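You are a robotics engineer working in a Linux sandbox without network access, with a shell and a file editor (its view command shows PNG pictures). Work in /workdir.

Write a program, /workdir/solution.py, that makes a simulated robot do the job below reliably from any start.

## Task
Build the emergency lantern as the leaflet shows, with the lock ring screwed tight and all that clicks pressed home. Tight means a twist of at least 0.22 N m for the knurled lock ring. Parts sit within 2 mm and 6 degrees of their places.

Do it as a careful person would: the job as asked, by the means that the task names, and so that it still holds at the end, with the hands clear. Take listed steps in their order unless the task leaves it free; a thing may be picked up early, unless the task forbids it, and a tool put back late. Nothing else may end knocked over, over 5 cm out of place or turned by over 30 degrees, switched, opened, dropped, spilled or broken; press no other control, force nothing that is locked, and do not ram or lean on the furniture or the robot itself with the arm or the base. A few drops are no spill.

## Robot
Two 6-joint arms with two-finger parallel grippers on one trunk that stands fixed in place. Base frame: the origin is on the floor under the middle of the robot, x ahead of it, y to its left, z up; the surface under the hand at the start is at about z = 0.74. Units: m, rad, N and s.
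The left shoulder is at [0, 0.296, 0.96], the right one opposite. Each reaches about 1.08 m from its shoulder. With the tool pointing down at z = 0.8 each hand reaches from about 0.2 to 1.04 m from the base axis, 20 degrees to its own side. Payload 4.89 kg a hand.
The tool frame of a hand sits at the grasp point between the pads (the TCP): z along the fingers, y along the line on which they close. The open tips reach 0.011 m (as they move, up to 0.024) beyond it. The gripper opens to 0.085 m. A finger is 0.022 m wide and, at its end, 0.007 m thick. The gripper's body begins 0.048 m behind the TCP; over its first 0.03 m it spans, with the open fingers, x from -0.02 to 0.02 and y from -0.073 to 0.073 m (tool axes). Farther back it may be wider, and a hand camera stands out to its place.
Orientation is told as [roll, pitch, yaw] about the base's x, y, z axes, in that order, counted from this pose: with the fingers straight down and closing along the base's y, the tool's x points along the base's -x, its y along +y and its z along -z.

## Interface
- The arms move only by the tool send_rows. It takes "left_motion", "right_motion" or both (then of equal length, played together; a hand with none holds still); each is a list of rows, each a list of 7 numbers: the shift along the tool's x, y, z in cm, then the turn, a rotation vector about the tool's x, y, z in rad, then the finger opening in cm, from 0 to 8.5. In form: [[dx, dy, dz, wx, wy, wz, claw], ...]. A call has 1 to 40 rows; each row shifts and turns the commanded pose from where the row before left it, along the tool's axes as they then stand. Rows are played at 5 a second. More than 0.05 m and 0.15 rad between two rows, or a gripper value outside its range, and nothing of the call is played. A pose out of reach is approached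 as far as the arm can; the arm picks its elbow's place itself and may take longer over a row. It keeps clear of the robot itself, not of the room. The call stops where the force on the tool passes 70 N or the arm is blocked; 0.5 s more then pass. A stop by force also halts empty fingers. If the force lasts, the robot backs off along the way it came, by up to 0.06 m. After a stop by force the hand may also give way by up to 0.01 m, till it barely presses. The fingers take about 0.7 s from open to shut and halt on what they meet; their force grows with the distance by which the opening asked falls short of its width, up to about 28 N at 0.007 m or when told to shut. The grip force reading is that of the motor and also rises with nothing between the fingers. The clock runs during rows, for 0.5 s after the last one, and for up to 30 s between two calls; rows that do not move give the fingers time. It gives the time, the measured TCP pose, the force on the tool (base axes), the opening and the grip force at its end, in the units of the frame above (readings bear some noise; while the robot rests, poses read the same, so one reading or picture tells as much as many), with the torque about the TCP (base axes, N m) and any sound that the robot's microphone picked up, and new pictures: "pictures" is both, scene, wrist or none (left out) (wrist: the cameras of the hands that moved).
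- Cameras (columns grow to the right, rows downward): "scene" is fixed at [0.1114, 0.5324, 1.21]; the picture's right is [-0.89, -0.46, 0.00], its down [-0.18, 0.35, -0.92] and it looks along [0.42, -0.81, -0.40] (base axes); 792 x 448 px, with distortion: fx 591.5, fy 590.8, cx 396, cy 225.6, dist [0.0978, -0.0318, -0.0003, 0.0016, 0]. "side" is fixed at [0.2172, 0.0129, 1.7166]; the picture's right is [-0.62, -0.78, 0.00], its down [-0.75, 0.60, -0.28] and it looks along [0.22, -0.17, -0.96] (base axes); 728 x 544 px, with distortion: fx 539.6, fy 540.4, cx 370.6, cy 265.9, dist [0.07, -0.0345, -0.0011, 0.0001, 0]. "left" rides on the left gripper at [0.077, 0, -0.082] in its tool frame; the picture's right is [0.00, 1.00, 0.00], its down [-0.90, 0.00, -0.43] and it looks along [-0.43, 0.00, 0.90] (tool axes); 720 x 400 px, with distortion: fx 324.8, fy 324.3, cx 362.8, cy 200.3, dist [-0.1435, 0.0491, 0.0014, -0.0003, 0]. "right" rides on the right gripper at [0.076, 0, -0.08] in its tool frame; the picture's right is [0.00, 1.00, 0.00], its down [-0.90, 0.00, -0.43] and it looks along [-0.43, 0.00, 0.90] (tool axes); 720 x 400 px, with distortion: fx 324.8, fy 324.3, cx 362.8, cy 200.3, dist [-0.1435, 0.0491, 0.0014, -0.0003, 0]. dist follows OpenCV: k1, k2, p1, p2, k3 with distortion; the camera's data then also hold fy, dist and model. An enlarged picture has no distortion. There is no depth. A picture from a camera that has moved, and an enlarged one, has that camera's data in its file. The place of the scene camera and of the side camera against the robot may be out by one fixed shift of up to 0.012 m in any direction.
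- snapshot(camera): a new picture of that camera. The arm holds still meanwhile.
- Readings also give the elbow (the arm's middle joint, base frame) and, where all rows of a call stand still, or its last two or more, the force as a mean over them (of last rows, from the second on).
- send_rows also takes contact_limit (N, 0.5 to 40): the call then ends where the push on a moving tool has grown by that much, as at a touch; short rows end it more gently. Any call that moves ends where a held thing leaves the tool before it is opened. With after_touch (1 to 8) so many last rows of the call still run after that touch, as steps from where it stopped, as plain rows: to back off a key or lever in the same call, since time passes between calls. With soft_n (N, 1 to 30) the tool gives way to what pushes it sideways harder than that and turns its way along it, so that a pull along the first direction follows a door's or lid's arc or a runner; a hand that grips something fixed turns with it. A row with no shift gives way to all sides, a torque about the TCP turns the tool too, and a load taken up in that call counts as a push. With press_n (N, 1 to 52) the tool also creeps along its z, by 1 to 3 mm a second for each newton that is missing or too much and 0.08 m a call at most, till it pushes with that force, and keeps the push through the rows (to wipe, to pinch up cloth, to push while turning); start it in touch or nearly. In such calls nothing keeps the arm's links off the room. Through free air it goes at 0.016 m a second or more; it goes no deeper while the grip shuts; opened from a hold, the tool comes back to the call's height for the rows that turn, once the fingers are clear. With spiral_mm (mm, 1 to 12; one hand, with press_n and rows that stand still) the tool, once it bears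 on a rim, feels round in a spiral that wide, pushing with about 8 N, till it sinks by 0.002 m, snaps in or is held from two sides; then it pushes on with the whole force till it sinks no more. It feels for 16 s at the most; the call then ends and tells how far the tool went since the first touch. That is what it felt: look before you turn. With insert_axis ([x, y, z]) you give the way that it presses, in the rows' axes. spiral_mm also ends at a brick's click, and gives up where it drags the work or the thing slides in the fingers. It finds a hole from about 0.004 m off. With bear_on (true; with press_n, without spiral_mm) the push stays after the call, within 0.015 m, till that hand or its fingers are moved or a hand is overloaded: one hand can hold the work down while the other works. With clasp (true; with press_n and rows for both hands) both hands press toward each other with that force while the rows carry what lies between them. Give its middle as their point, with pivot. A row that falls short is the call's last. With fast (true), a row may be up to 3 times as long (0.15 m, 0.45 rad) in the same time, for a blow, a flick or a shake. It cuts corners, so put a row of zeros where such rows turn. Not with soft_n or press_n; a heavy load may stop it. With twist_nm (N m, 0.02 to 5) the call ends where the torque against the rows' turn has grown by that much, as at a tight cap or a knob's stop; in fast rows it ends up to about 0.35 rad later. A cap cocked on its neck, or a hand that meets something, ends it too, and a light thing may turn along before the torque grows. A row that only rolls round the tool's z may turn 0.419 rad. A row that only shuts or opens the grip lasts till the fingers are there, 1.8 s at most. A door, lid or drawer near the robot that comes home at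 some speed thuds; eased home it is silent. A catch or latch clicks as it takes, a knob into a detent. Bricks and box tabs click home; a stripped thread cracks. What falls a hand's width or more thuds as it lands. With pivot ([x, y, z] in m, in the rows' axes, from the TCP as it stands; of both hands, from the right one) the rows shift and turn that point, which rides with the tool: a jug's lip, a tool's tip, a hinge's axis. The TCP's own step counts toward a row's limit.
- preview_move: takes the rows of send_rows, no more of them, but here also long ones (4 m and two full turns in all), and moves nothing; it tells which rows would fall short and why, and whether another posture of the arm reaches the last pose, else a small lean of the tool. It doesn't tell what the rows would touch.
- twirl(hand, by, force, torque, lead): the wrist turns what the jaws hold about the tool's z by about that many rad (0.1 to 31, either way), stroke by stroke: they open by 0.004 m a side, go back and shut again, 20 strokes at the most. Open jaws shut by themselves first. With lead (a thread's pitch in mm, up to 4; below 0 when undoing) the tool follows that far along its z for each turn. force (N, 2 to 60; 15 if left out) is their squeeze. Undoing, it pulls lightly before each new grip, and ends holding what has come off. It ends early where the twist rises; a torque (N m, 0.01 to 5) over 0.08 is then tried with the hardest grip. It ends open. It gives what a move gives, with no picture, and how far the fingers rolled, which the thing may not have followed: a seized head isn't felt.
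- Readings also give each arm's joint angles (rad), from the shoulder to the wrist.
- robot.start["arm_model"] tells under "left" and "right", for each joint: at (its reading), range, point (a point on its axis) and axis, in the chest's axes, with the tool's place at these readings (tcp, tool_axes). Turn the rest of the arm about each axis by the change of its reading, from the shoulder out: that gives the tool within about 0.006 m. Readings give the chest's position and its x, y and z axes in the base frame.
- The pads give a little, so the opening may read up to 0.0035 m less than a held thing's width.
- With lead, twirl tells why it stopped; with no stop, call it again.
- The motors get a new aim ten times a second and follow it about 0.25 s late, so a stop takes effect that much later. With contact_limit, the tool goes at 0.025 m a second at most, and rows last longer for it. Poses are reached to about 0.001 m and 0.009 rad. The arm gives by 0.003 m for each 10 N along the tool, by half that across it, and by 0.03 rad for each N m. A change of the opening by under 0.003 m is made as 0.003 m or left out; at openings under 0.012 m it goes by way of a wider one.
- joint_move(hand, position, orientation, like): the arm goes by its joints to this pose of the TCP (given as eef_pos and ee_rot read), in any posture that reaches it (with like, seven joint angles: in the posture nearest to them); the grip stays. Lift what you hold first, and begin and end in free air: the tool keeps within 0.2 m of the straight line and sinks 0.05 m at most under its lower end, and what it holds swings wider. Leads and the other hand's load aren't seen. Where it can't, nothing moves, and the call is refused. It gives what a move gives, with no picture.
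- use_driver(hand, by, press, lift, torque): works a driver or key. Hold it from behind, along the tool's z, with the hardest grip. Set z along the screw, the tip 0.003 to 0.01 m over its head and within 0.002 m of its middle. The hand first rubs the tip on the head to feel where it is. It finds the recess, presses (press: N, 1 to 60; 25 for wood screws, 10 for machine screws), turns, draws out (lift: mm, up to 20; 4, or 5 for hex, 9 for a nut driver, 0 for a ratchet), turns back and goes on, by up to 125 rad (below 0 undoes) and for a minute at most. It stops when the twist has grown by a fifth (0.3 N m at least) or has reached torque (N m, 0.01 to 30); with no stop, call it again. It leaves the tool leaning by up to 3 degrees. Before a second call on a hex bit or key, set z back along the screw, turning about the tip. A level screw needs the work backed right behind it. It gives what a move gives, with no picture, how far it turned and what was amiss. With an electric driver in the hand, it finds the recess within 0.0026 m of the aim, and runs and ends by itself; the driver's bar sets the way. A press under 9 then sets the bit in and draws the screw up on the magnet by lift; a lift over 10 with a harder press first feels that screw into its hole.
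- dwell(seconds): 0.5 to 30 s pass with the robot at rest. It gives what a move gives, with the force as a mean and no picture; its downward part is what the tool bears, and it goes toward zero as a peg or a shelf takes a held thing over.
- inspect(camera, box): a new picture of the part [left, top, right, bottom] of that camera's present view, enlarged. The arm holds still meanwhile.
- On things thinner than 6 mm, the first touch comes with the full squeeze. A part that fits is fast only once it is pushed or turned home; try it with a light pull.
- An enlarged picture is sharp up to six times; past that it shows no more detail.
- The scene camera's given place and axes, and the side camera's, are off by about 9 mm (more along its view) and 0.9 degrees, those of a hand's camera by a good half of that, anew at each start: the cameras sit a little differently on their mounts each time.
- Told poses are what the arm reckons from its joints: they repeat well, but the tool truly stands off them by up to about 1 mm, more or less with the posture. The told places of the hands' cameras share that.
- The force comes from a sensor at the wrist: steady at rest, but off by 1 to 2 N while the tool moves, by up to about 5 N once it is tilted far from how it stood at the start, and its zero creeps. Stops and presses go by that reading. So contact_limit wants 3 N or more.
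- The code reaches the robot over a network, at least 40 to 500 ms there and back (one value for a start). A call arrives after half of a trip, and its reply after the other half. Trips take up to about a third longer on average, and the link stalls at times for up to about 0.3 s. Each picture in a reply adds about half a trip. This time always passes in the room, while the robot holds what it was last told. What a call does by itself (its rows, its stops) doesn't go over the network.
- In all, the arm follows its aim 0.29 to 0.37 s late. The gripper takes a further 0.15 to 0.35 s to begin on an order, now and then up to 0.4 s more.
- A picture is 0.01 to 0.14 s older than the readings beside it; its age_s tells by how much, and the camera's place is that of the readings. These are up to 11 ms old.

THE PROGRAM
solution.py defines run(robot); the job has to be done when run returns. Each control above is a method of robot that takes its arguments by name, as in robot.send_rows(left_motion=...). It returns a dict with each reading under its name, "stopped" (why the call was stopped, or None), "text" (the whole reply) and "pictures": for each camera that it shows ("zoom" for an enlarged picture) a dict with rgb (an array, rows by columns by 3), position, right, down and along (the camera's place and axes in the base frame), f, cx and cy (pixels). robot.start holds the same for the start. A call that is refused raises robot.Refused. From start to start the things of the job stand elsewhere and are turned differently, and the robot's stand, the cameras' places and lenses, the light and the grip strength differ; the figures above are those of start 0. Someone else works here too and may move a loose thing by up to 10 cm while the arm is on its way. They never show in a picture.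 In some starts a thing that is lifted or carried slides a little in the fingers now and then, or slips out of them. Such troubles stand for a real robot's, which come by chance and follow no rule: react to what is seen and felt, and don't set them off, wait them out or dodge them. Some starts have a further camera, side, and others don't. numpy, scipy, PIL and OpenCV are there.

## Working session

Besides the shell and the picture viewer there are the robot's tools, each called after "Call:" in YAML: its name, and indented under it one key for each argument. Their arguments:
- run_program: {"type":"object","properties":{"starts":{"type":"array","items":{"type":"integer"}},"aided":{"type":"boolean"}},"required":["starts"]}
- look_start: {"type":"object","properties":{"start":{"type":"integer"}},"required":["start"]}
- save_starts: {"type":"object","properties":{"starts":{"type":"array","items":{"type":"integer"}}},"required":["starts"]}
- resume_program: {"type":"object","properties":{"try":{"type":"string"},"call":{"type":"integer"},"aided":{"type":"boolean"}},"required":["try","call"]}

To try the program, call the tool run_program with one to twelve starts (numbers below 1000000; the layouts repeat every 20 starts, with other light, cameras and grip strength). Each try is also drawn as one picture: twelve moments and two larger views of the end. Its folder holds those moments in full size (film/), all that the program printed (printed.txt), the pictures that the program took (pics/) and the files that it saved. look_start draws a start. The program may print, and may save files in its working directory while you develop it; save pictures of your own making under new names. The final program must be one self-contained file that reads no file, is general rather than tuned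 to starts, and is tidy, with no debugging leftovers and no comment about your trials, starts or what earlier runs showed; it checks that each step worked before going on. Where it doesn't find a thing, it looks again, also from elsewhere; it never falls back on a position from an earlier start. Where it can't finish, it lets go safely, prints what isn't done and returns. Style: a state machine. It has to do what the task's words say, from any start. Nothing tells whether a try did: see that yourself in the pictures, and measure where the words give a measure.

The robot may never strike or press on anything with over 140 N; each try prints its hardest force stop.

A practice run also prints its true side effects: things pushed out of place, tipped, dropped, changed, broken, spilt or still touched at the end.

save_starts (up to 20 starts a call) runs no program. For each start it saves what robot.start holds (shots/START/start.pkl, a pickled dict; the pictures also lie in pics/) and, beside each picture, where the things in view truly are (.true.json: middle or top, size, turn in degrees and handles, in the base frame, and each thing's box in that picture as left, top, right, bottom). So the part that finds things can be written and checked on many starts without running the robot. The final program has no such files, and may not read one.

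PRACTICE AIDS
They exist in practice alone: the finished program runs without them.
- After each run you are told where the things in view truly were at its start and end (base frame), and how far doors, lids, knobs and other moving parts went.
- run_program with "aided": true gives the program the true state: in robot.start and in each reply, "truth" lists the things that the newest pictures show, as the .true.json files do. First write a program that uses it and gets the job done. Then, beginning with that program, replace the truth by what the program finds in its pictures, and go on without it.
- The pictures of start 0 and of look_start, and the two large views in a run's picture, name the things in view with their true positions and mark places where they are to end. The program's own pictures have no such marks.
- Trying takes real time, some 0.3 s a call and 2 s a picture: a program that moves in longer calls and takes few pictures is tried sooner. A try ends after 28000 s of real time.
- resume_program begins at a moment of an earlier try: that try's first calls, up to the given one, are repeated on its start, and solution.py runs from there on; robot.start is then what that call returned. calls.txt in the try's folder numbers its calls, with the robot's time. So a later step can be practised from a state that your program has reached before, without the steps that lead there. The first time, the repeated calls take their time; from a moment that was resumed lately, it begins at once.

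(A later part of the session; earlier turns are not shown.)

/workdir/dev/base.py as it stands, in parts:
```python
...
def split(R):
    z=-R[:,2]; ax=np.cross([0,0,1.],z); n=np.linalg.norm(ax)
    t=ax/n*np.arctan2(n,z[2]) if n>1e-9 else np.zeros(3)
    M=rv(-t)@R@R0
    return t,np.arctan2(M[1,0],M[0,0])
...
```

```bash
cd /workdir && cat dev/geo.py dev/shapefit.py dev/e3.py; cat /tmp/view_stub.py
```

```text
import numpy as np, cv2
from scipy.spatial.transform import Rotation as Rot
MM=1e-3
R0=np.diag([-1.,1.,-1.])
def rv(w): return cv2.Rodrigues(np.asarray(w,float))[0]
def rlog(R): return Rot.from_matrix(R).as_rotvec()
def pose(p=(0,0,0),R=None):
    T=np.eye(4); T[:3,3]=p
    if R is not None: T[:3,:3]=R
    return T
def inv(T): return pose(-T[:3,:3].T@T[:3,3],T[:3,:3].T)
def apply(T,P): return np.asarray(P)@T[:3,:3].T+T[:3,3]
def unit(v): return v/np.maximum(np.linalg.norm(v,axis=-1,keepdims=True),1e-12)
def rect(w,d,r=0,x=0,y=0,n=6):
    pts=[]
    for k,(sx,sy) in enumerate(((1,1),(-1,1),(-1,-1),(1,-1))):
        for a in (np.linspace(0,np.pi/2,n)+k*np.pi/2 if r else [0]):
            pts.append((x+sx*(w/2-r)+r*np.cos(a),y+sy*(d/2-r)+r*np.sin(a)))
    return np.array(pts)
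def circle(r,x=0,y=0,n=40):
    a=np.arange(n)*2*np.pi/n
    return np.stack([x+r*np.cos(a),y+r*np.sin(a)],1)
def loft(*levels,caps=(True,True)):
    L=[np.column_stack([o,np.broadcast_to(z,len(o))]) for o,z in levels]
    mid=lambda l:np.broadcast_to(l.mean(0),l.shape)
    return np.array([mid(L[0])]*caps[0]+L+[mid(L[-1])]*caps[1])
def prism(o,z0,z1): return loft((o,z0),(o,z1))
def box(w,d,z0,z1,x=0,y=0,r=0): return prism(rect(w,d,r,x,y),z0,z1)
def lathe(*prof,x=0,y=0,n=40,caps=(True,True)): return loft(*[(circle(r,x,y,n),z) for r,z in prof],caps=caps)
def pocket(w,d,iw,id_,z0,z1,zf,x,y,c=1.):
    o,i=rect(w,d,0,x,y),rect(iw,id_,0,x,y)
    return loft((o,z0),(o,z1),(rect(iw+2*c,id_+2*c,0,x,y),z1),(i,z1-c),(i,zf))
def facing(l,z=0):
    """A loft's z becomes -y (the front), its y becomes z."""
    return np.stack([l[...,0],-l[...,2],l[...,1]+z],-1)
class Mesh:
    def __init__(s,lofts):
        V,Q,E,F,tone=[],[],[],[],[]; nv=nf=0
        for l,t in lofts:
            L,K,_=l.shape; v=np.arange(L*K).reshape(L,K)+nv; w=np.roll(v,-1,1); f=np.arange((L-1)*K).reshape(L-1,K)+nf
            Q.append(np.stack([v[:-1],w[:-1],w[1:],v[1:]],-1).reshape(-1,4))
            none=np.full((1,K),-1)
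            E+=[np.stack([v,w],-1).reshape(-1,2),np.stack([v[:-1],v[1:]],-1).reshape(-1,2)]
            F+=[np.stack([np.vstack([f,none]),np.vstack([none,f])],-1).reshape(-1,2),np.stack([np.roll(f,1,1),f],-1).reshape(-1,2)]
            V.append(l.reshape(-1,3)*MM); tone+=[t]*f.size; nv+=L*K; nf+=f.size
        s.V=V=np.vstack(V); s.Q=Q=np.vstack(Q); E=np.vstack(E); F=np.vstack(F); s.tone=np.array(tone)
        n=np.cross(V[Q[:,2]]-V[Q[:,0]],V[Q[:,3]]-V[Q[:,1]]); s.area=np.linalg.norm(n,axis=1)/2; s.N=unit(n); s.C=V[Q].mean(1)
        rim=(F<0).any(1); F=np.where(F<0,F.max(1,keepdims=True),F)
        c=(s.N[F[:,0]]*s.N[F[:,1]]).sum(1)
        ok=(np.linalg.norm(V[E[:,0]]-V[E[:,1]],axis=1)>2e-5)&(rim|(c<0.9999))
        s.E,s.F,s.sharp=E[ok],F[ok],(rim|(c<0.85))[ok]
        T=np.vstack([Q[:,[0,1,2]],Q[:,[0,2,3]]]); ok=np.linalg.norm(np.cross(V[T[:,1]]-V[T[:,0]],V[T[:,2]]-V[T[:,0]]),axis=1)>1e-8
        s.T,s.Tface=T[ok],np.tile(np.arange(len(Q)),2)[ok]
        s.lo,s.hi=V.min(0),V.max(0); s.mid=(s.lo+s.hi)/2; s.radius=np.linalg.norm(V-s.mid,axis=1).max()
    def front(s,eye): return ((eye-s.C)*s.N).sum(1)>0
class View:
    def __init__(s,rgb,T,f,cx,cy):
        s.rgb,s.T,s.f,s.c=rgb,T,f,np.array([cx,cy]); s.h,s.w=rgb.shape[:2]; s._log={}
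    def pix(s,Pc): return Pc[...,:2]/np.maximum(Pc[...,2:],1e-3)*s.f+s.c
    def project(s,P): return s.pix(apply(inv(s.T),P))
    def log(s,blur):
        if blur not in s._log: s._log[blur]=np.log(cv2.GaussianBlur(s.rgb.astype(np.float32),(0,0),blur)+12)
        return s._log[blur]
    def inside(s,uv,m=0): return (uv[...,0]>m)&(uv[...,0]<s.w-1-m)&(uv[...,1]>m)&(uv[...,1]<s.h-1-m)
def triangles(view,things):
    out=[]
    for mesh,T in things:
        M=inv(view.T)@T; P=apply(M,mesh.V)[mesh.T[mesh.front(inv(M)[:3,3])[mesh.Tface]]]
        out.append(P[P[:,:,2].min(1)>0.01])
    return np.concatenate(out) if out else np.zeros((0,3,3))
def hidden(view,Pc,tri,slack=4e-4):
    uv,t=view.pix(Pc).astype(np.float32),view.pix(tri).astype(np.float32); lo,hi=t.min(1),t.max(1)
    i,j=np.nonzero((uv[:,None,0]>lo[:,0])&(uv[:,None,0]<hi[:,0])&(uv[:,None,1]>lo[:,1])&(uv[:,None,1]<hi[:,1]))
    d=t[j]-uv[i,None]; a,b=np.roll(d,-1,1),np.roll(d,-2,1); w=a[...,0]*b[...,1]-a[...,1]*b[...,0]
    tot=w.sum(1,keepdims=True); w=w/np.where(abs(tot)<1e-6,1e-6,tot)
    ok=(w>=0).all(1)&(abs(tot[:,0])>1e-3)
    out=np.zeros(len(Pc),bool); i,j,w=i[ok],j[ok],w[ok]
    out[i[1/(w/tri[j,:,2]).sum(1)<Pc[i,2]-slack]]=True
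    return out
def cover(view,tri):
    m=np.zeros((view.h,view.w),np.uint8)
    for t in np.clip(view.pix(tri)*16,-1e6,1e6).astype(np.int32): cv2.fillConvexPoly(m,t,1,8,4)
    return m
def lookup(img,uv):
    uv=uv.astype(np.float32)
    shape=uv.shape[:-1]; flat=uv.reshape(-1,2); n=len(flat); pad=-n%256
    m=np.vstack([flat,np.zeros((pad,2),np.float32)]).reshape(-1,256,2)
    return cv2.remap(img,m,None,cv2.INTER_LINEAR,borderMode=cv2.BORDER_REPLICATE).reshape(n+pad,-1)[:n].reshape(*shape,-1)
def edge_samples(view,mesh,T,others=(),step=5.):
    M=inv(view.T)@T; Vc=apply(M,mesh.V); fr=mesh.front(inv(M)[:3,3])[mesh.F]
    sil=fr[:,0]!=fr[:,1]; use=np.nonzero(sil|(mesh.sharp&fr[:,0]))[0]
    E=mesh.E[use]; d=view.pix(Vc[E[:,1]])-view.pix(Vc[E[:,0]]); ln=np.linalg.norm(d,axis=1); cum=np.cumsum(ln)
    at=np.arange(step/2,cum[-1],max(step,cum[-1]/4000)); k=np.searchsorted(cum,at); t=(1-(cum[k]-at)/ln[k])[:,None]
    E=E[k]; Pc=Vc[E[:,0]]*(1-t)+Vc[E[:,1]]*t; tang=unit(d[k]); nrm=np.stack([tang[:,1],-tang[:,0]],1)
    own=triangles(view,[(mesh,T)])
    ok=view.inside(view.pix(Pc),4); ok[ok]=~hidden(view,Pc[ok],own)
    E,t,Pc,nrm=E[ok],t[ok],Pc[ok],nrm[ok]
    off=np.column_stack([nrm,np.zeros(len(nrm))])*Pc[:,2:]/view.f
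    if len(others) and len(Pc):
        tri=triangles(view,others); ok=~(hidden(view,Pc+4*off,tri)|hidden(view,Pc-4*off,tri))
        E,t,Pc,nrm,off=E[ok],t[ok],Pc[ok],nrm[ok],off[ok]
    a,b=(hidden(view,(Pc+sg*1.5*off)*9,own) for sg in(1,-1))
    nrm[a&~b]*=-1
    return dict(E=E,t=t,P=apply(inv(M),Pc),n=nrm,outline=a!=b)
def profiles(view,uv,n,reach):
    """Colour steps across each edge sample: their offsets in pixels and their strengths."""
    ds=max(1.,reach/12); img=view.log(round(max(0.7,ds*0.6),1))
    s=np.arange(-reach-2*ds,reach+2.01*ds,ds); tang=np.stack([-n[:,1],n[:,0]],1)
    pr=sum(lookup(img,uv[:,None]+n[:,None]*s[:,None]+tang[:,None]*k*ds) for k in(-1.5,0,1.5))/3
    return s[1:-1],pr[:,2:]-pr[:,:-2]
def match(view,uv,n,reach):
    s,g=profiles(view,uv,n,reach); g=np.linalg.norm(g,axis=2)
    a,b,c=g[:,:-2],g[:,1:-1],g[:,2:]; peak=(b>=a)&(b>c)
    off=s[1:-1]+(s[1]-s[0])*0.5*(a-c)/np.where(peak,a-2*b+c-1e-9,-1)
    q=np.where(peak,b*b/(b*b+0.15**2)*np.sqrt(np.minimum(b,1.)),0)
    k=np.argmax(q*np.exp(-0.5*(off/(0.6*reach))**2),1); i=np.arange(len(k))
    return off[i,k]*peak[i,k],q[i,k]
"""Joint fit of camera mounts, part poses and part dimensions over logged pictures."""
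import sys,pickle,json,os; sys.path.insert(0,'/workdir/dev')
from models import *
np.set_printoptions(suppress=True,linewidth=200,precision=2)
A=0.4467; CT=np.array([[0,-np.cos(A),-np.sin(A)],[1,0,0],[0,-np.sin(A),np.cos(A)]])
MOUNT=pose([0.0768,0,-0.081],CT)
def twist(x): return pose(x[:3],rv(x[3:]))
def draw(view,S,T,img=None,col=(0,0,255),gamma=0.7):
    img=(255*(view.rgb[:,:,::-1]/255.)**gamma).astype(np.uint8).copy() if img is None else img
    for (u,v),o in zip(view.project(apply(T,S['P'])),S['outline']): cv2.circle(img,(int(u*16),int(v*16)),10,col if o else (255,255,0),-1,cv2.LINE_AA,4)
    return img
def montage(ims,out,cols=2,sc=1):
    ims=[cv2.resize(i[::-1,::-1],None,fx=sc,fy=sc,interpolation=cv2.INTER_AREA) for i in ims]
    H=max(i.shape[0] for i in ims);W=max(i.shape[1] for i in ims); M=np.zeros((-(-len(ims)//cols)*H,cols*W,3),np.uint8)
    for k,i in enumerate(ims): M[k//cols*H:k//cols*H+i.shape[0],k%cols*W:k%cols*W+i.shape[1]]=i
    cv2.imwrite(out,M)
class Job:
    def __init__(s,L,source='cam'):
        s.L=L; s.mount={h:np.zeros(6) for h in('left','right')}; s.shift={}; s.pose={}; s.obs=[]; s.dims={n:dict(v[1]) for n,v in SHAPES.items()}; s.source=source; s.views={}; s.df=0
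    def key(s,k):
        e=s.L[k]; return (e['h'],*np.round(e['pose'][0],4))
    def view(s,k,mount=None,shift=None):
        e=s.L[k]; c=e['pic']
        C=pose(c['position'],np.stack([c['right'],c['down'],c['along']],1)); u,_,vt=np.linalg.svd(C[:3,:3]); C[:3,:3]=u@vt
        if s.source=='eef': C=pose(*e['pose'])@MOUNT
        sh=s.shift.get(s.key(k),np.zeros(3)) if shift is None else shift
        T=pose(sh)@C@twist(s.mount[e['h']] if mount is None else mount)
        if k not in s.views: s.views[k]=View(c['rgb'],T,c['f'],c['cx'],c['cy'])
        s.views[k].T=T; s.views[k].f=c['f']*(1+s.df); return s.views[k]
    def mesh(s,n,d=None): return Mesh(SHAPES[n.split('#')[0]][0](d or s.dims[n.split('#')[0]]))
    def step(s,reach,free=(),cam=True,shifts=False,flat=(),fixz=(),focal=False,outline=False,dimsig=3.):
        names=sorted({n for n,k in s.obs}); idx={}; sig=[]; cur=[]
        def add(key,sg,c=None): idx[key]=len(sig); sig.extend(sg); cur.extend(np.zeros(len(sg)) if c is None else c)
        for n in names: add(('p',n),[1e-8]*6 if n.startswith('pads') else [.02]*2+[1e-6 if n in fixz else .02]+[1e-5 if n in flat else .3]*2+[.05])
        for h in s.mount: add(('m',h),[.02]*3+[.02]*3 if cam else [1e-8]*6,s.mount[h] if cam else None)
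        add(('f',),[.01 if focal else 1e-8],[s.df*focal])
        if shifts:
            for key in {s.key(k) for n,k in s.obs}: add(('s',key),[.0008]*3,s.shift.get(key))
        fr=[(b,q) for b in sorted({n.split('#')[0] for n in names}) for q in s.dims[b] if b in free or (b,q) in free]
        for b,q in fr: add(('d',b,q),[dimsig])
        N=len(sig); H=np.diag(1/np.array(sig)**2); g=-np.array(cur)/np.array(sig)**2; st=[]
        meshes={n:s.mesh(n) for n in names}; dV={}
        for b,q in fr:
            d=dict(s.dims[b]); d[q]+=0.01; dV[b,q]=(np.vstack([l.reshape(-1,3) for l,t in SHAPES[b][0](d)])*MM-s.mesh(b).V)/0.01
        for n,k in s.obs:
            v=s.view(k); T=s.pose[n]; m=meshes[n]
            S=edge_samples(v,m,T,[(meshes[o],s.pose[o]) for o in names if o!=n and not o.startswith('pads')],4)
            if len(S['P'])<10: continue
            Pw=apply(T,S['P']); Pc=apply(inv(v.T),Pw); px=reach*MM*v.f/Pc[:,2].mean(); px=max(px,2.)
            d,q=match(v,v.pix(Pc),S['n'],px); w=q*np.maximum(0,1-(d/px)**2)**2/(0.5*px)**2*(S['outline']|(not outline))+1e-12
            a=np.column_stack([S['n'],-(S['n']*Pc[:,:2]).sum(1)/Pc[:,2]])*v.f/Pc[:,2:]; aw=a@v.T[:3,:3].T
            J=np.zeros((len(d),N)); i=idx['p',n]; J[:,i:i+3]=aw; J[:,i+3:i+6]=np.cross(Pw-T[:3,3],aw)
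            i=idx['m',s.L[k]['h']]; J[:,i:i+3]=-a; J[:,i+3:i+6]=-np.cross(Pc,a)
            J[:,idx['f',]]=(S['n']*Pc[:,:2]).sum(1)/Pc[:,2]*v.f
            if shifts: i=idx['s',s.key(k)]; J[:,i:i+3]=-aw
            for b,qq in fr:
                if b==n.split('#')[0]: J[:,idx['d',b,qq]]=((dV[b,qq][S['E'][:,0]]*(1-S['t'])+dV[b,qq][S['E'][:,1]]*S['t'])@T[:3,:3].T*aw).sum(1)
            H+=J.T@(J*w[:,None]); g+=J.T@(w*d); st.append((n,k,round(float(np.sqrt((w*d*d).sum()/w.sum())),2),round(float(((abs(d)<1.2)&(q>.1)).mean()),2)))
        x=np.linalg.solve(H,g); sd=np.sqrt(np.diag(np.linalg.inv(H))); s.sd={}
        for key,i in idx.items():
            if key[0]=='p': T=s.pose[key[1]]; s.pose[key[1]]=pose(T[:3,3]+x[i:i+3],rv(x[i+3:i+6])@T[:3,:3])
            if key[0]=='f': s.df+=x[i]
            if key[0]=='m': s.mount[key[1]]=s.mount[key[1]]+x[i:i+6]
            if key[0]=='s': s.shift[key[1]]=s.shift.get(key[1],0)+x[i:i+3]
            if key[0]=='d': s.dims[key[1]][key[2]]+=x[i]; s.sd[key[1:]]=sd[i]
        s.st=st
    def report(s,dims=()):
        print('fit',s.st); print('df',s.df,'mount',{h:m*1000 for h,m in s.mount.items()})
        if s.shift: print('shift rms',np.sqrt((np.array(list(s.shift.values()))**2).mean(0))*1000)
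        for n in sorted({n for n,k in s.obs}): print(' ',n,s.pose[n][:3,3]*1000,Rot.from_matrix(s.pose[n][:3,:3]).as_euler('xyz',degrees=True))
        for b in dims: print(b,', '.join(f"{q}={v:.2f}"+('?' if s.sd.get((b,q),0)>.15 else '') for q,v in s.dims[b].items()))
    def show(s,obs,out,cols=2,sc=1,gamma=.7):
        ims=[]
        for n,k in obs:
            v=s.view(k); ims.append(draw(v,edge_samples(v,s.mesh(n),s.pose[n],(),4),s.pose[n],gamma=gamma))
        montage(ims,out,cols,sc)
    def tri(s,n,*pts):
        """pts: (k,u,v) in the 180-degree turned picture -> point in the frame of part n, mm"""
        A=np.zeros((3,3));b=np.zeros(3)
        for k,u,vv in pts:
            v=s.view(k); d=v.T[:3,:3]@unit(np.r_[(np.array([v.w-1-u,v.h-1-vv])-v.c)/v.f,1]); M=np.eye(3)-np.outer(d,d); A+=M; b+=M@v.T[:3,3]
        return apply(inv(s.pose[n]),np.linalg.solve(A,b))*1000
def zpose(x,y,z,yaw): return pose([x,y,z],rv([0,0,np.radians(yaw)]))
import pickle
def run(robot):
    link=Link(robot); A={n:Arm(link,n) for n in('left','right')}; log=[]; truth={t['name']:t for t in robot.start['truth']}
    def pic(a,tag,*k,**kw):
        v=a.picture(*k,**kw); log.append(dict(v.d,h=a.name,tag=tag))
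        for t in link.reply.get('truth',[]): truth[t['name']]=t
    down=lambda p,yaw=0:pose(p,turn([0,0,yaw])@TOOL_DOWN)
    for a,y in((A['left'],.1),(A['right'],-.33)):
        a.glide(down([.46,y,1.13]))
        pic(a,'pads',box=[170,190,570,400]); pic(a,'pad',box=[110,220,340,400]); pic(a,'pad',box=[400,220,630,400]); pic(a,'whole',box=[0,0,720,400])
    A['left'].glide(down([.35,.4,1.05])); A['right'].glide(down([.36,-.33,1.1]))
    B=np.array(truth['lantern deck']['centre'])*[1,1,0]+[-.055,0,.75]
    def scan(a,C,yaws,tag):
        for yaw in yaws:
            d=np.array([np.cos(yaw),np.sin(yaw),0])
            a.glide(down(C-d*(.17-.077)+[0,0,.33-.081],yaw))
            for s in(-.095,.085): pic(a,tag,C+d*s,.23)
    scan(A['right'],B,(0,-1.57),'right'); scan(A['right'],B+[0,.217,0],(-.6,1.0),'gap')
    A['right'].glide(down([.36,-.33,1.1]))
    scan(A['left'],B+[0,.434,0],(0,1.57),'left')

    pickle.dump((log,truth),open('log.pkl','wb'))
class View:
    def __init__(s,rgb,f,c,tool,mount,width): s.d=dict(rgb=rgb,f=f,c=c,tool=tool,width=width)
```

View /workdir/start0/pics/000_scene.png

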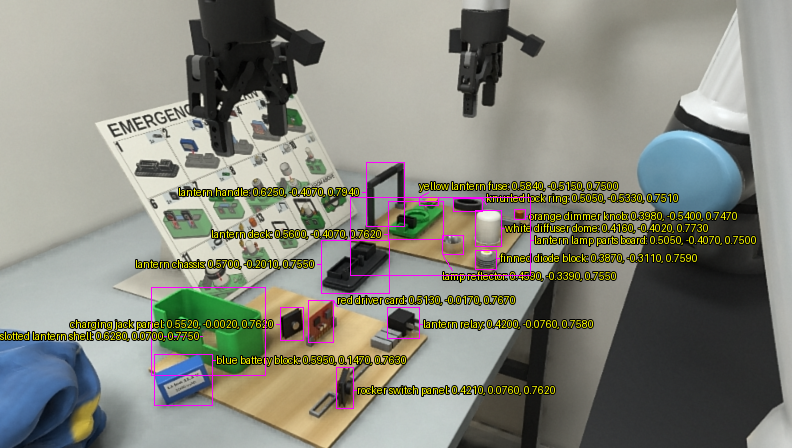

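```bash
cd /workdir && cat dev/tagm.py dev/mont.py; python -c "
import pickle
L,tr=pickle.load(open('runs/006_start100/log.pkl','rb'))
for i,e in enumerate(L): print(i,e['h'],e['tag'],round(e['f']),e['tool'][:3,3].round(3))
for n,t in tr.items(): print(n,{k:v for k,v in t.items() if k not in('name','box')})
"; ls pics runs/006_start100 runs/006_start100/pics | head -60
```

```text
import sys,cv2,numpy as np,pickle
# tagm.py log out cols tags(comma) [rot]
L=pickle.load(open(sys.argv[1],'rb')); out=sys.argv[2]; cols=int(sys.argv[3]); tags=sys.argv[4].split(',')
ims=[]
for k,e in enumerate(L):
    if e['tag'] in tags or str(k) in tags:
        i=e['pic']['rgb'][::-1,::-1,::-1].copy()
        if len(sys.argv)>5: i=(255*(i/255.)**float(sys.argv[5])).astype(np.uint8)
        cv2.putText(i,f"{k} {e['tag']}",(3,14),0,0.45,(0,255,255),1); ims.append(i)
H=max(i.shape[0] for i in ims);W=max(i.shape[1] for i in ims)
rows=-(-len(ims)//cols); M=np.zeros((rows*H,cols*W,3),np.uint8)
for k,i in enumerate(ims): M[k//cols*H:k//cols*H+i.shape[0],k%cols*W:k%cols*W+i.shape[1]]=i
cv2.imwrite(out,M)
import sys,cv2,numpy as np
# mont.py out cols rot(0/1) scale files...
out,cols,rot,sc=sys.argv[1],int(sys.argv[2]),int(sys.argv[3]),float(sys.argv[4]); fs=sys.argv[5:]
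ims=[]
for f in fs:
    i=cv2.imread(f)
    if rot: i=i[::-1,::-1].copy()
    if sc!=1: i=cv2.resize(i,None,fx=sc,fy=sc,interpolation=cv2.INTER_AREA if sc<1 else cv2.INTER_CUBIC)
    cv2.putText(i,f.split('/')[-1][:-4],(3,14),0,0.45,(0,255,255),1)
    ims.append(i)
H=max(i.shape[0] for i in ims);W=max(i.shape[1] for i in ims)
rows=-(-len(ims)//cols); M=np.zeros((rows*H,cols*W,3),np.uint8)
for k,i in enumerate(ims): M[k//cols*H:k//cols*H+i.shape[0],k%cols*W:k%cols*W+i.shape[1]]=i
cv2.imwrite(out,M)
0 left pads 533 [0.46  0.099 1.13 ]
1 left pad 642 [0.46  0.099 1.13 ]
2 left pad 640 [0.46  0.099 1.13 ]
3 left whole 291 [0.46  0.099 1.13 ]
4 right pads 533 [ 0.459 -0.33   1.13 ]
5 right pad 642 [ 0.459 -0.33   1.13 ]
6 right pad 640 [ 0.459 -0.33   1.13 ]
7 right whole 291 [ 0.459 -0.33   1.13 ]
8 right right 523 [ 0.412 -0.407  0.999]
9 right right 663 [ 0.412 -0.407  0.999]
10 right right 521 [ 0.505 -0.314  0.999]
11 right right 663 [ 0.505 -0.314  0.999]
12 right gap 521 [ 0.429 -0.137  0.999]
13 right gap 663 [ 0.429 -0.137  0.999]
14 right gap 521 [ 0.454 -0.268  0.999]
15 right gap 663 [ 0.454 -0.268  0.999]
16 left left 523 [0.412 0.026 1.   ]
17 left left 664 [0.412 0.026 1.   ]
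18 left left 523 [ 0.505 -0.065  1.   ]
19 left left 663 [ 0.505 -0.065  1.   ]
lantern chassis {'centre': [0.57, -0.201, 0.755], 'size': [0.138, 0.058, 0.031], 'yaw': -88.0, 'tilt': 0, 'foot_top_z': [0.74, 0.771]}
blue battery block {'centre': [0.595, 0.147, 0.763], 'size': [0.052, 0.02, 0.036], 'yaw': -125.0, 'tilt': 12, 'foot_top_z': [0.74, 0.786]}
red driver card {'centre': [0.513, -0.017, 0.767], 'size': [0.05, 0.006, 0.042], 'yaw': -93.0, 'tilt': 2, 'foot_top_z': [0.746, 0.788]}
rocker switch panel {'centre': [0.421, 0.076, 0.762], 'size': [0.031, 0.017, 0.032], 'yaw': 109.0, 'tilt': 0, 'foot_top_z': [0.746, 0.778]}
charging jack panel {'centre': [0.552, -0.002, 0.762], 'size': [0.031, 0.015, 0.032], 'yaw': 76.0, 'tilt': 0, 'foot_top_z': [0.746, 0.778]}
finned diode block {'centre': [0.387, -0.311, 0.759], 'size': [0.034, 0.034, 0.025], 'yaw': 83.0, 'tilt': 0, 'foot_top_z': [0.746, 0.771]}
lamp reflector {'centre': [0.459, -0.339, 0.755], 'size': [0.035, 0.035, 0.018], 'yaw': 170.0, 'tilt': 0, 'foot_top_z': [0.746, 0.764]}
white diffuser dome {'centre': [0.416, -0.402, 0.773], 'size': [0.046, 0.046, 0.054], 'yaw': 16.0, 'tilt': 0, 'foot_top_z': [0.746, 0.799]}
lantern relay {'centre': [0.42, -0.076, 0.758], 'size': [0.028, 0.024, 0.038], 'yaw': 83.0, 'tilt': 90, 'foot_top_z': [0.746, 0.77]}
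slotted lantern shell {'centre': [0.628, 0.07, 0.775], 'size': [0.138, 0.058, 0.058], 'yaw': 178.0, 'tilt': 0, 'foot_top_z': [0.746, 0.804]}
lantern deck {'centre': [0.56, -0.407, 0.762], 'size': [0.138, 0.058, 0.032], 'yaw': -90.0, 'tilt': 0, 'foot_top_z': [0.746, 0.778]}
knurled lock ring {'centre': [0.505, -0.533, 0.751], 'size': [0.057, 0.057, 0.013], 'yaw': 135.0, 'tilt': 9, 'foot_top_z': [0.738, 0.763]}
orange dimmer knob {'centre': [0.398, -0.54, 0.747], 'size': [0.018, 0.018, 0.015], 'yaw': 25.0, 'tilt': 0, 'foot_top_z': [0.74, 0.755]}
yellow lantern fuse {'centre': [0.584, -0.515, 0.75], 'size': [0.009, 0.029, 0.034], 'yaw': -76.0, 'tilt': 90, 'foot_top_z': [0.746, 0.755]}
lantern handle {'centre': [0.625, -0.407, 0.794], 'size': [0.13, 0.014, 0.097], 'yaw': -90.0, 'tilt': 0, 'foot_top_z': [0.746, 0.843]}
lantern body parts board {'centre': [0.528, 0.028, 0.75], 'size': [0.23, 0.27, 0.02], 'yaw': -93.0, 'tilt': 0, 'foot_top_z': [0.74, 0.76]}
lantern lamp parts board {'centre': [0.505, -0.407, 0.75], 'size': [0.23, 0.27, 0.02], 'yaw': -90.0, 'tilt': 0, 'foot_top_z': [0.74, 0.76]}
pics:

runs/006_start100:
calls.txt
film
film.png
log.pkl
pics
printed.txt
solution.py

runs/006_start100/pics:
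000_left.json
000_left.png
000_right.json
000_right.png
000_scene.json
000_scene.png
000_side.json
000_side.png
002_zoom.json
002_zoom.png
003_zoom.json
003_zoom.png
004_zoom.json
004_zoom.png
005_zoom.json
005_zoom.png
008_zoom.json
008_zoom.png
009_zoom.json
009_zoom.png
010_zoom.json
010_zoom.png
011_zoom.json
011_zoom.png
016_zoom.json
016_zoom.png
017_zoom.json
017_zoom.png
020_zoom.json
020_zoom.png
021_zoom.json
021_zoom.png
023_zoom.json
023_zoom.png
024_zoom.json
024_zoom.png
027_zoom.json
027_zoom.png
028_zoom.json
028_zoom.png
032_zoom.json
032_zoom.png
033_zoom.json
033_zoom.png
035_zoom.json
035_zoom.png
036_zoom.json
036_zoom.png
```

```bash
cd /workdir && cat > dev/sv.py <<'E'
import sys,cv2,numpy as np,pickle,glob
# sv.py start out cols idx(comma) [scale] [gamma]
f=glob.glob(f'/workdir/runs/00[678]_start{sys.argv[1]}/log.pkl')[0]
L,_=pickle.load(open(f,'rb')); out=sys.argv[2]; cols=int(sys.argv[3]); idx=[int(k) for k in sys.argv[4].split(',')]
sc=float(sys.argv[5]) if len(sys.argv)>5 else 1; g=float(sys.argv[6]) if len(sys.argv)>6 else 1
ims=[]
for k in idx:
    i=(255*(L[k]['rgb'][::-1,::-1,::-1]/255.)**g).astype(np.uint8).copy()
    i=cv2.resize(i,None,fx=sc,fy=sc,interpolation=cv2.INTER_AREA)
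    cv2.putText(i,f"{k} {L[k]['tag']}",(3,14),0,0.45,(0,255,255),1); ims.append(i)
H=max(i.shape[0] for i in ims);W=max(i.shape[1] for i in ims)
M=np.zeros((-(-len(ims)//cols)*H,cols*W,3),np.uint8)
for k,i in enumerate(ims): M[k//cols*H:k//cols*H+i.shape[0],k%cols*W:k%cols*W+i.shape[1]]=i
cv2.imwrite(out,M)
E
python dev/sv.py 100 /tmp/a.png 2 3,7,8,9,10,11,16,17
```

```text
(no output)
```

View /tmp/a.png

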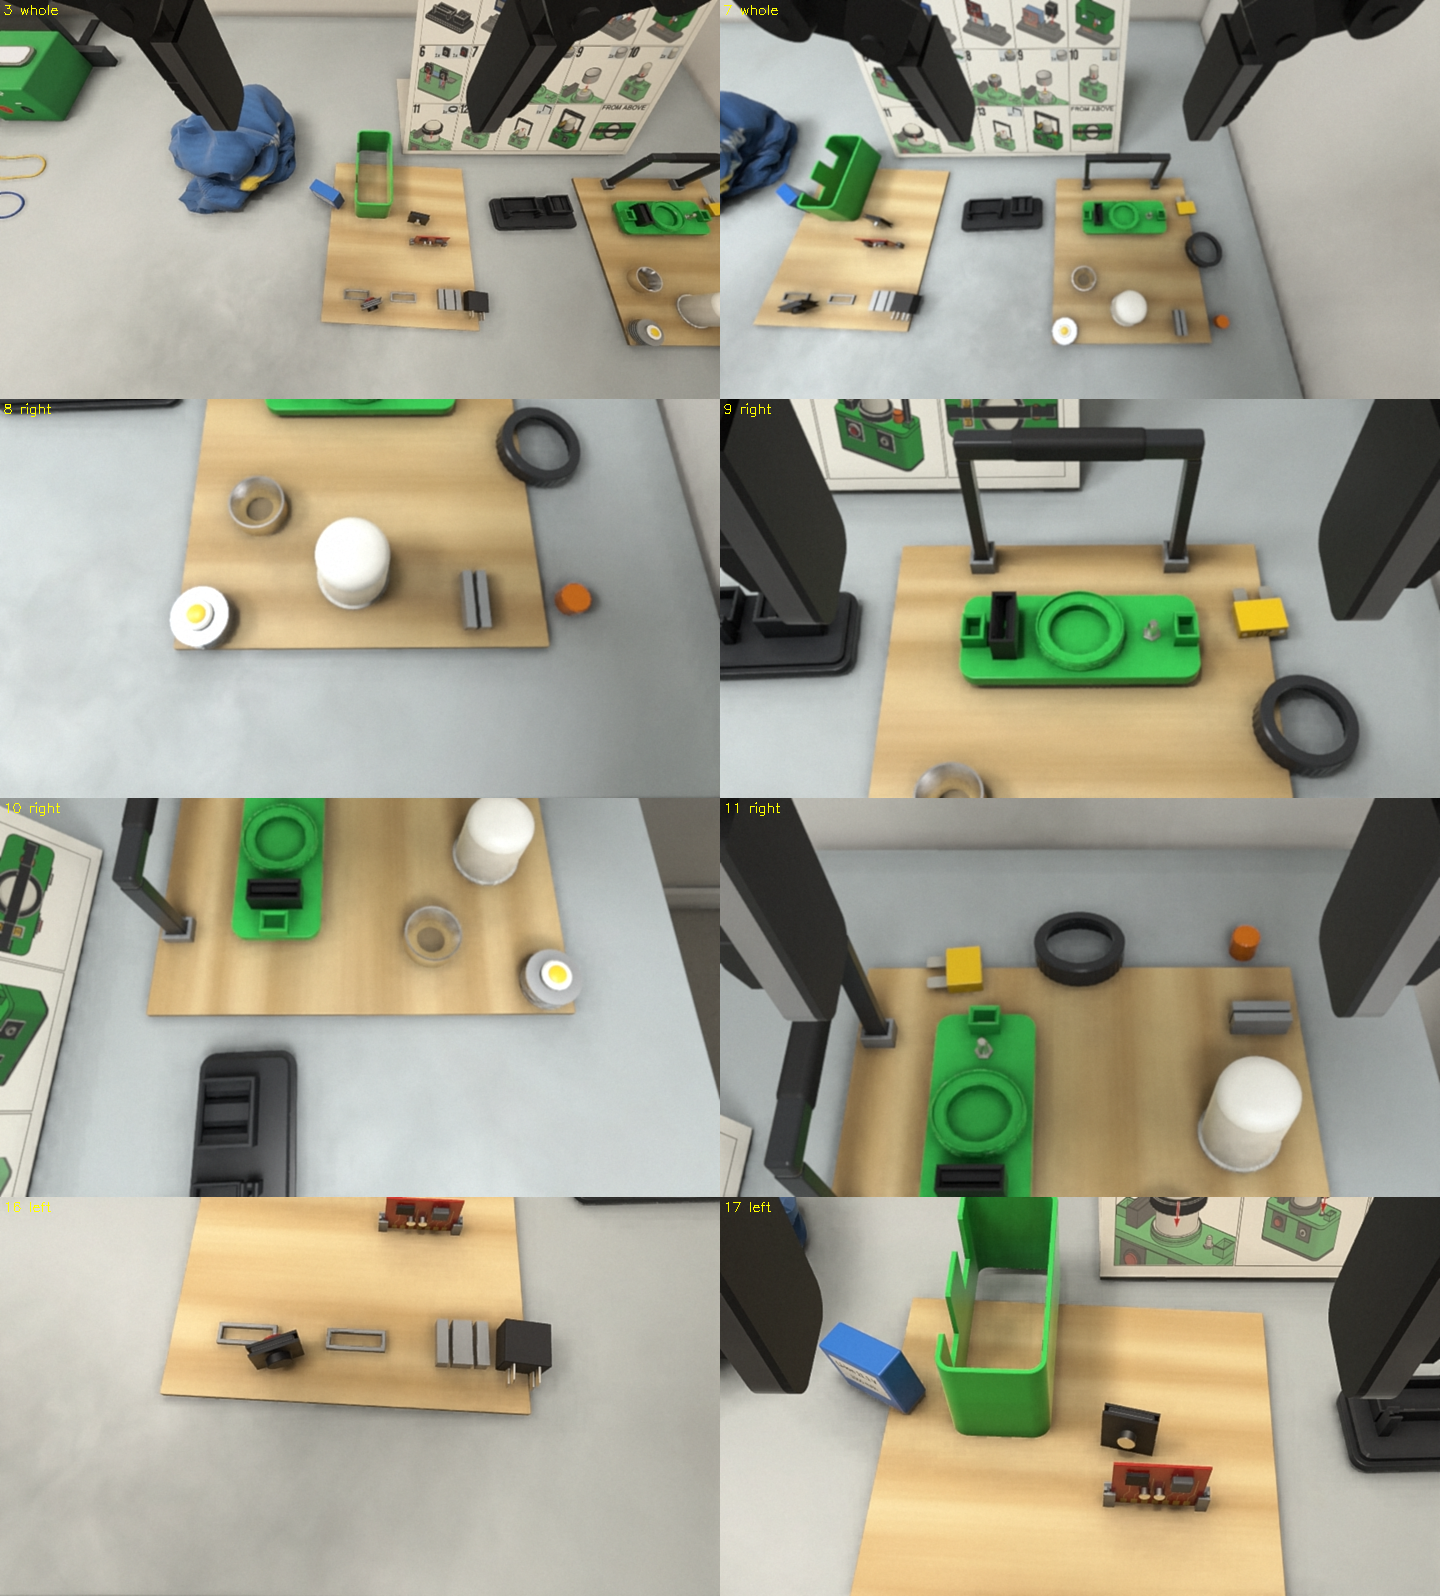

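```bash
cd /workdir && ls runs/002_start0/pics runs/003_start0/pics | grep png | tr '\n' ' '; cat dev/e1.py | head -40
```

```text
000_left.png 000_right.png 000_scene.png 000_side.png 002_left.png 002_scene.png 003_zoom.png 000_left.png 000_right.png 000_scene.png 000_side.png 002_left.png 003_zoom.png 004_zoom.png 005_zoom.png 006_zoom.png 008_zoom.png 009_zoom.png 010_zoom.png 011_zoom.png 012_zoom.png 013_zoom.png 014_zoom.png 015_zoom.png 016_zoom.png 017_zoom.png 018_zoom.png def run(robot):
    x=X(robot)
    T={t['name']:t for t in robot.start['truth']}
    P=lambda n:[t['centre'] for k,t in T.items() if n in k][0]
    x.go('left',[0.60,-0.12,1.03],(0,-0.3,0))
    x.go('left',[0.62,-0.15,0.95],(0,-0.45,0))
    for y in(-0.05,-0.16,-0.27,-0.33): x.zoom('left',[0.735,y,0.785],0.15,'leaf')
    x.go('left',[0.5,0.0,0.95])
    for yaw in(0,1.57,-1.57,-3.1):
        for n,sz,d in(('chassis',0.17,0.22),('card',0.1,0.2),('relay',0.11,0.19),('rocker',0.09,0.19),('shell',0.19,0.25)):
            if yaw<-3 and n=='chassis': continue
            r=x.view('left',P(n),yaw,0.6,d,pictures='wrist'); x.keep('left',r['pictures']['left'],'full')
            x.zoom('left',P(n),sz,n)
            if n=='card': x.zoom('left',P('jack'),0.08,'jack')
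            if n=='shell': x.zoom('left',P('battery'),0.11,'battery')
        x.go('left',[0.5,0.0,0.95],(0,0,yaw),quiet=True)
    x.go('left',[0.45,0.2,1.0])
    for yaw in(0,1.57,3.0,-1.57):
        for n,sz,d in(('chassis',0.17,0.22),('diode',0.08,0.22),('deck',0.17,0.27)):
            if yaw==-1.57 or n!='deck' or yaw!=1.57: pass
            if yaw==-1.57 and n=='deck': d=0.26
            if yaw==1.57 and n=='deck': continue
            r=x.view('right',P(n),yaw,0.55,d,pictures='wrist'); x.keep('right',r['pictures']['right'],'full')
            x.zoom('right',P(n),sz,n)
            if n=='diode':
                x.zoom('right',P('reflector'),0.08,'reflector'); x.zoom('right',P('dome'),0.13,'dome')
            if n=='deck' and yaw in(0,-1.57):
                x.zoom('right',P('ring'),0.12,'ring'); x.zoom('right',P('fuse'),0.08,'fuse'); x.zoom('right',P('handle'),0.2,'handle')
        x.go('right',[0.5,-0.3,0.97],(0,0,yaw),quiet=True)
    x.save()
```

```bash
cd /workdir && python dev/mont.py /tmp/a.png 2 1 1.0 runs/003_start0/pics/00[3456]_zoom.png runs/002_start0/pics/003_zoom.png; grep -n "leaflet\|leaf" runs/003_start0/solution.py | head
```

```text
45:    print([t for t in r['truth'] if 'leaf' in t['name']])
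```

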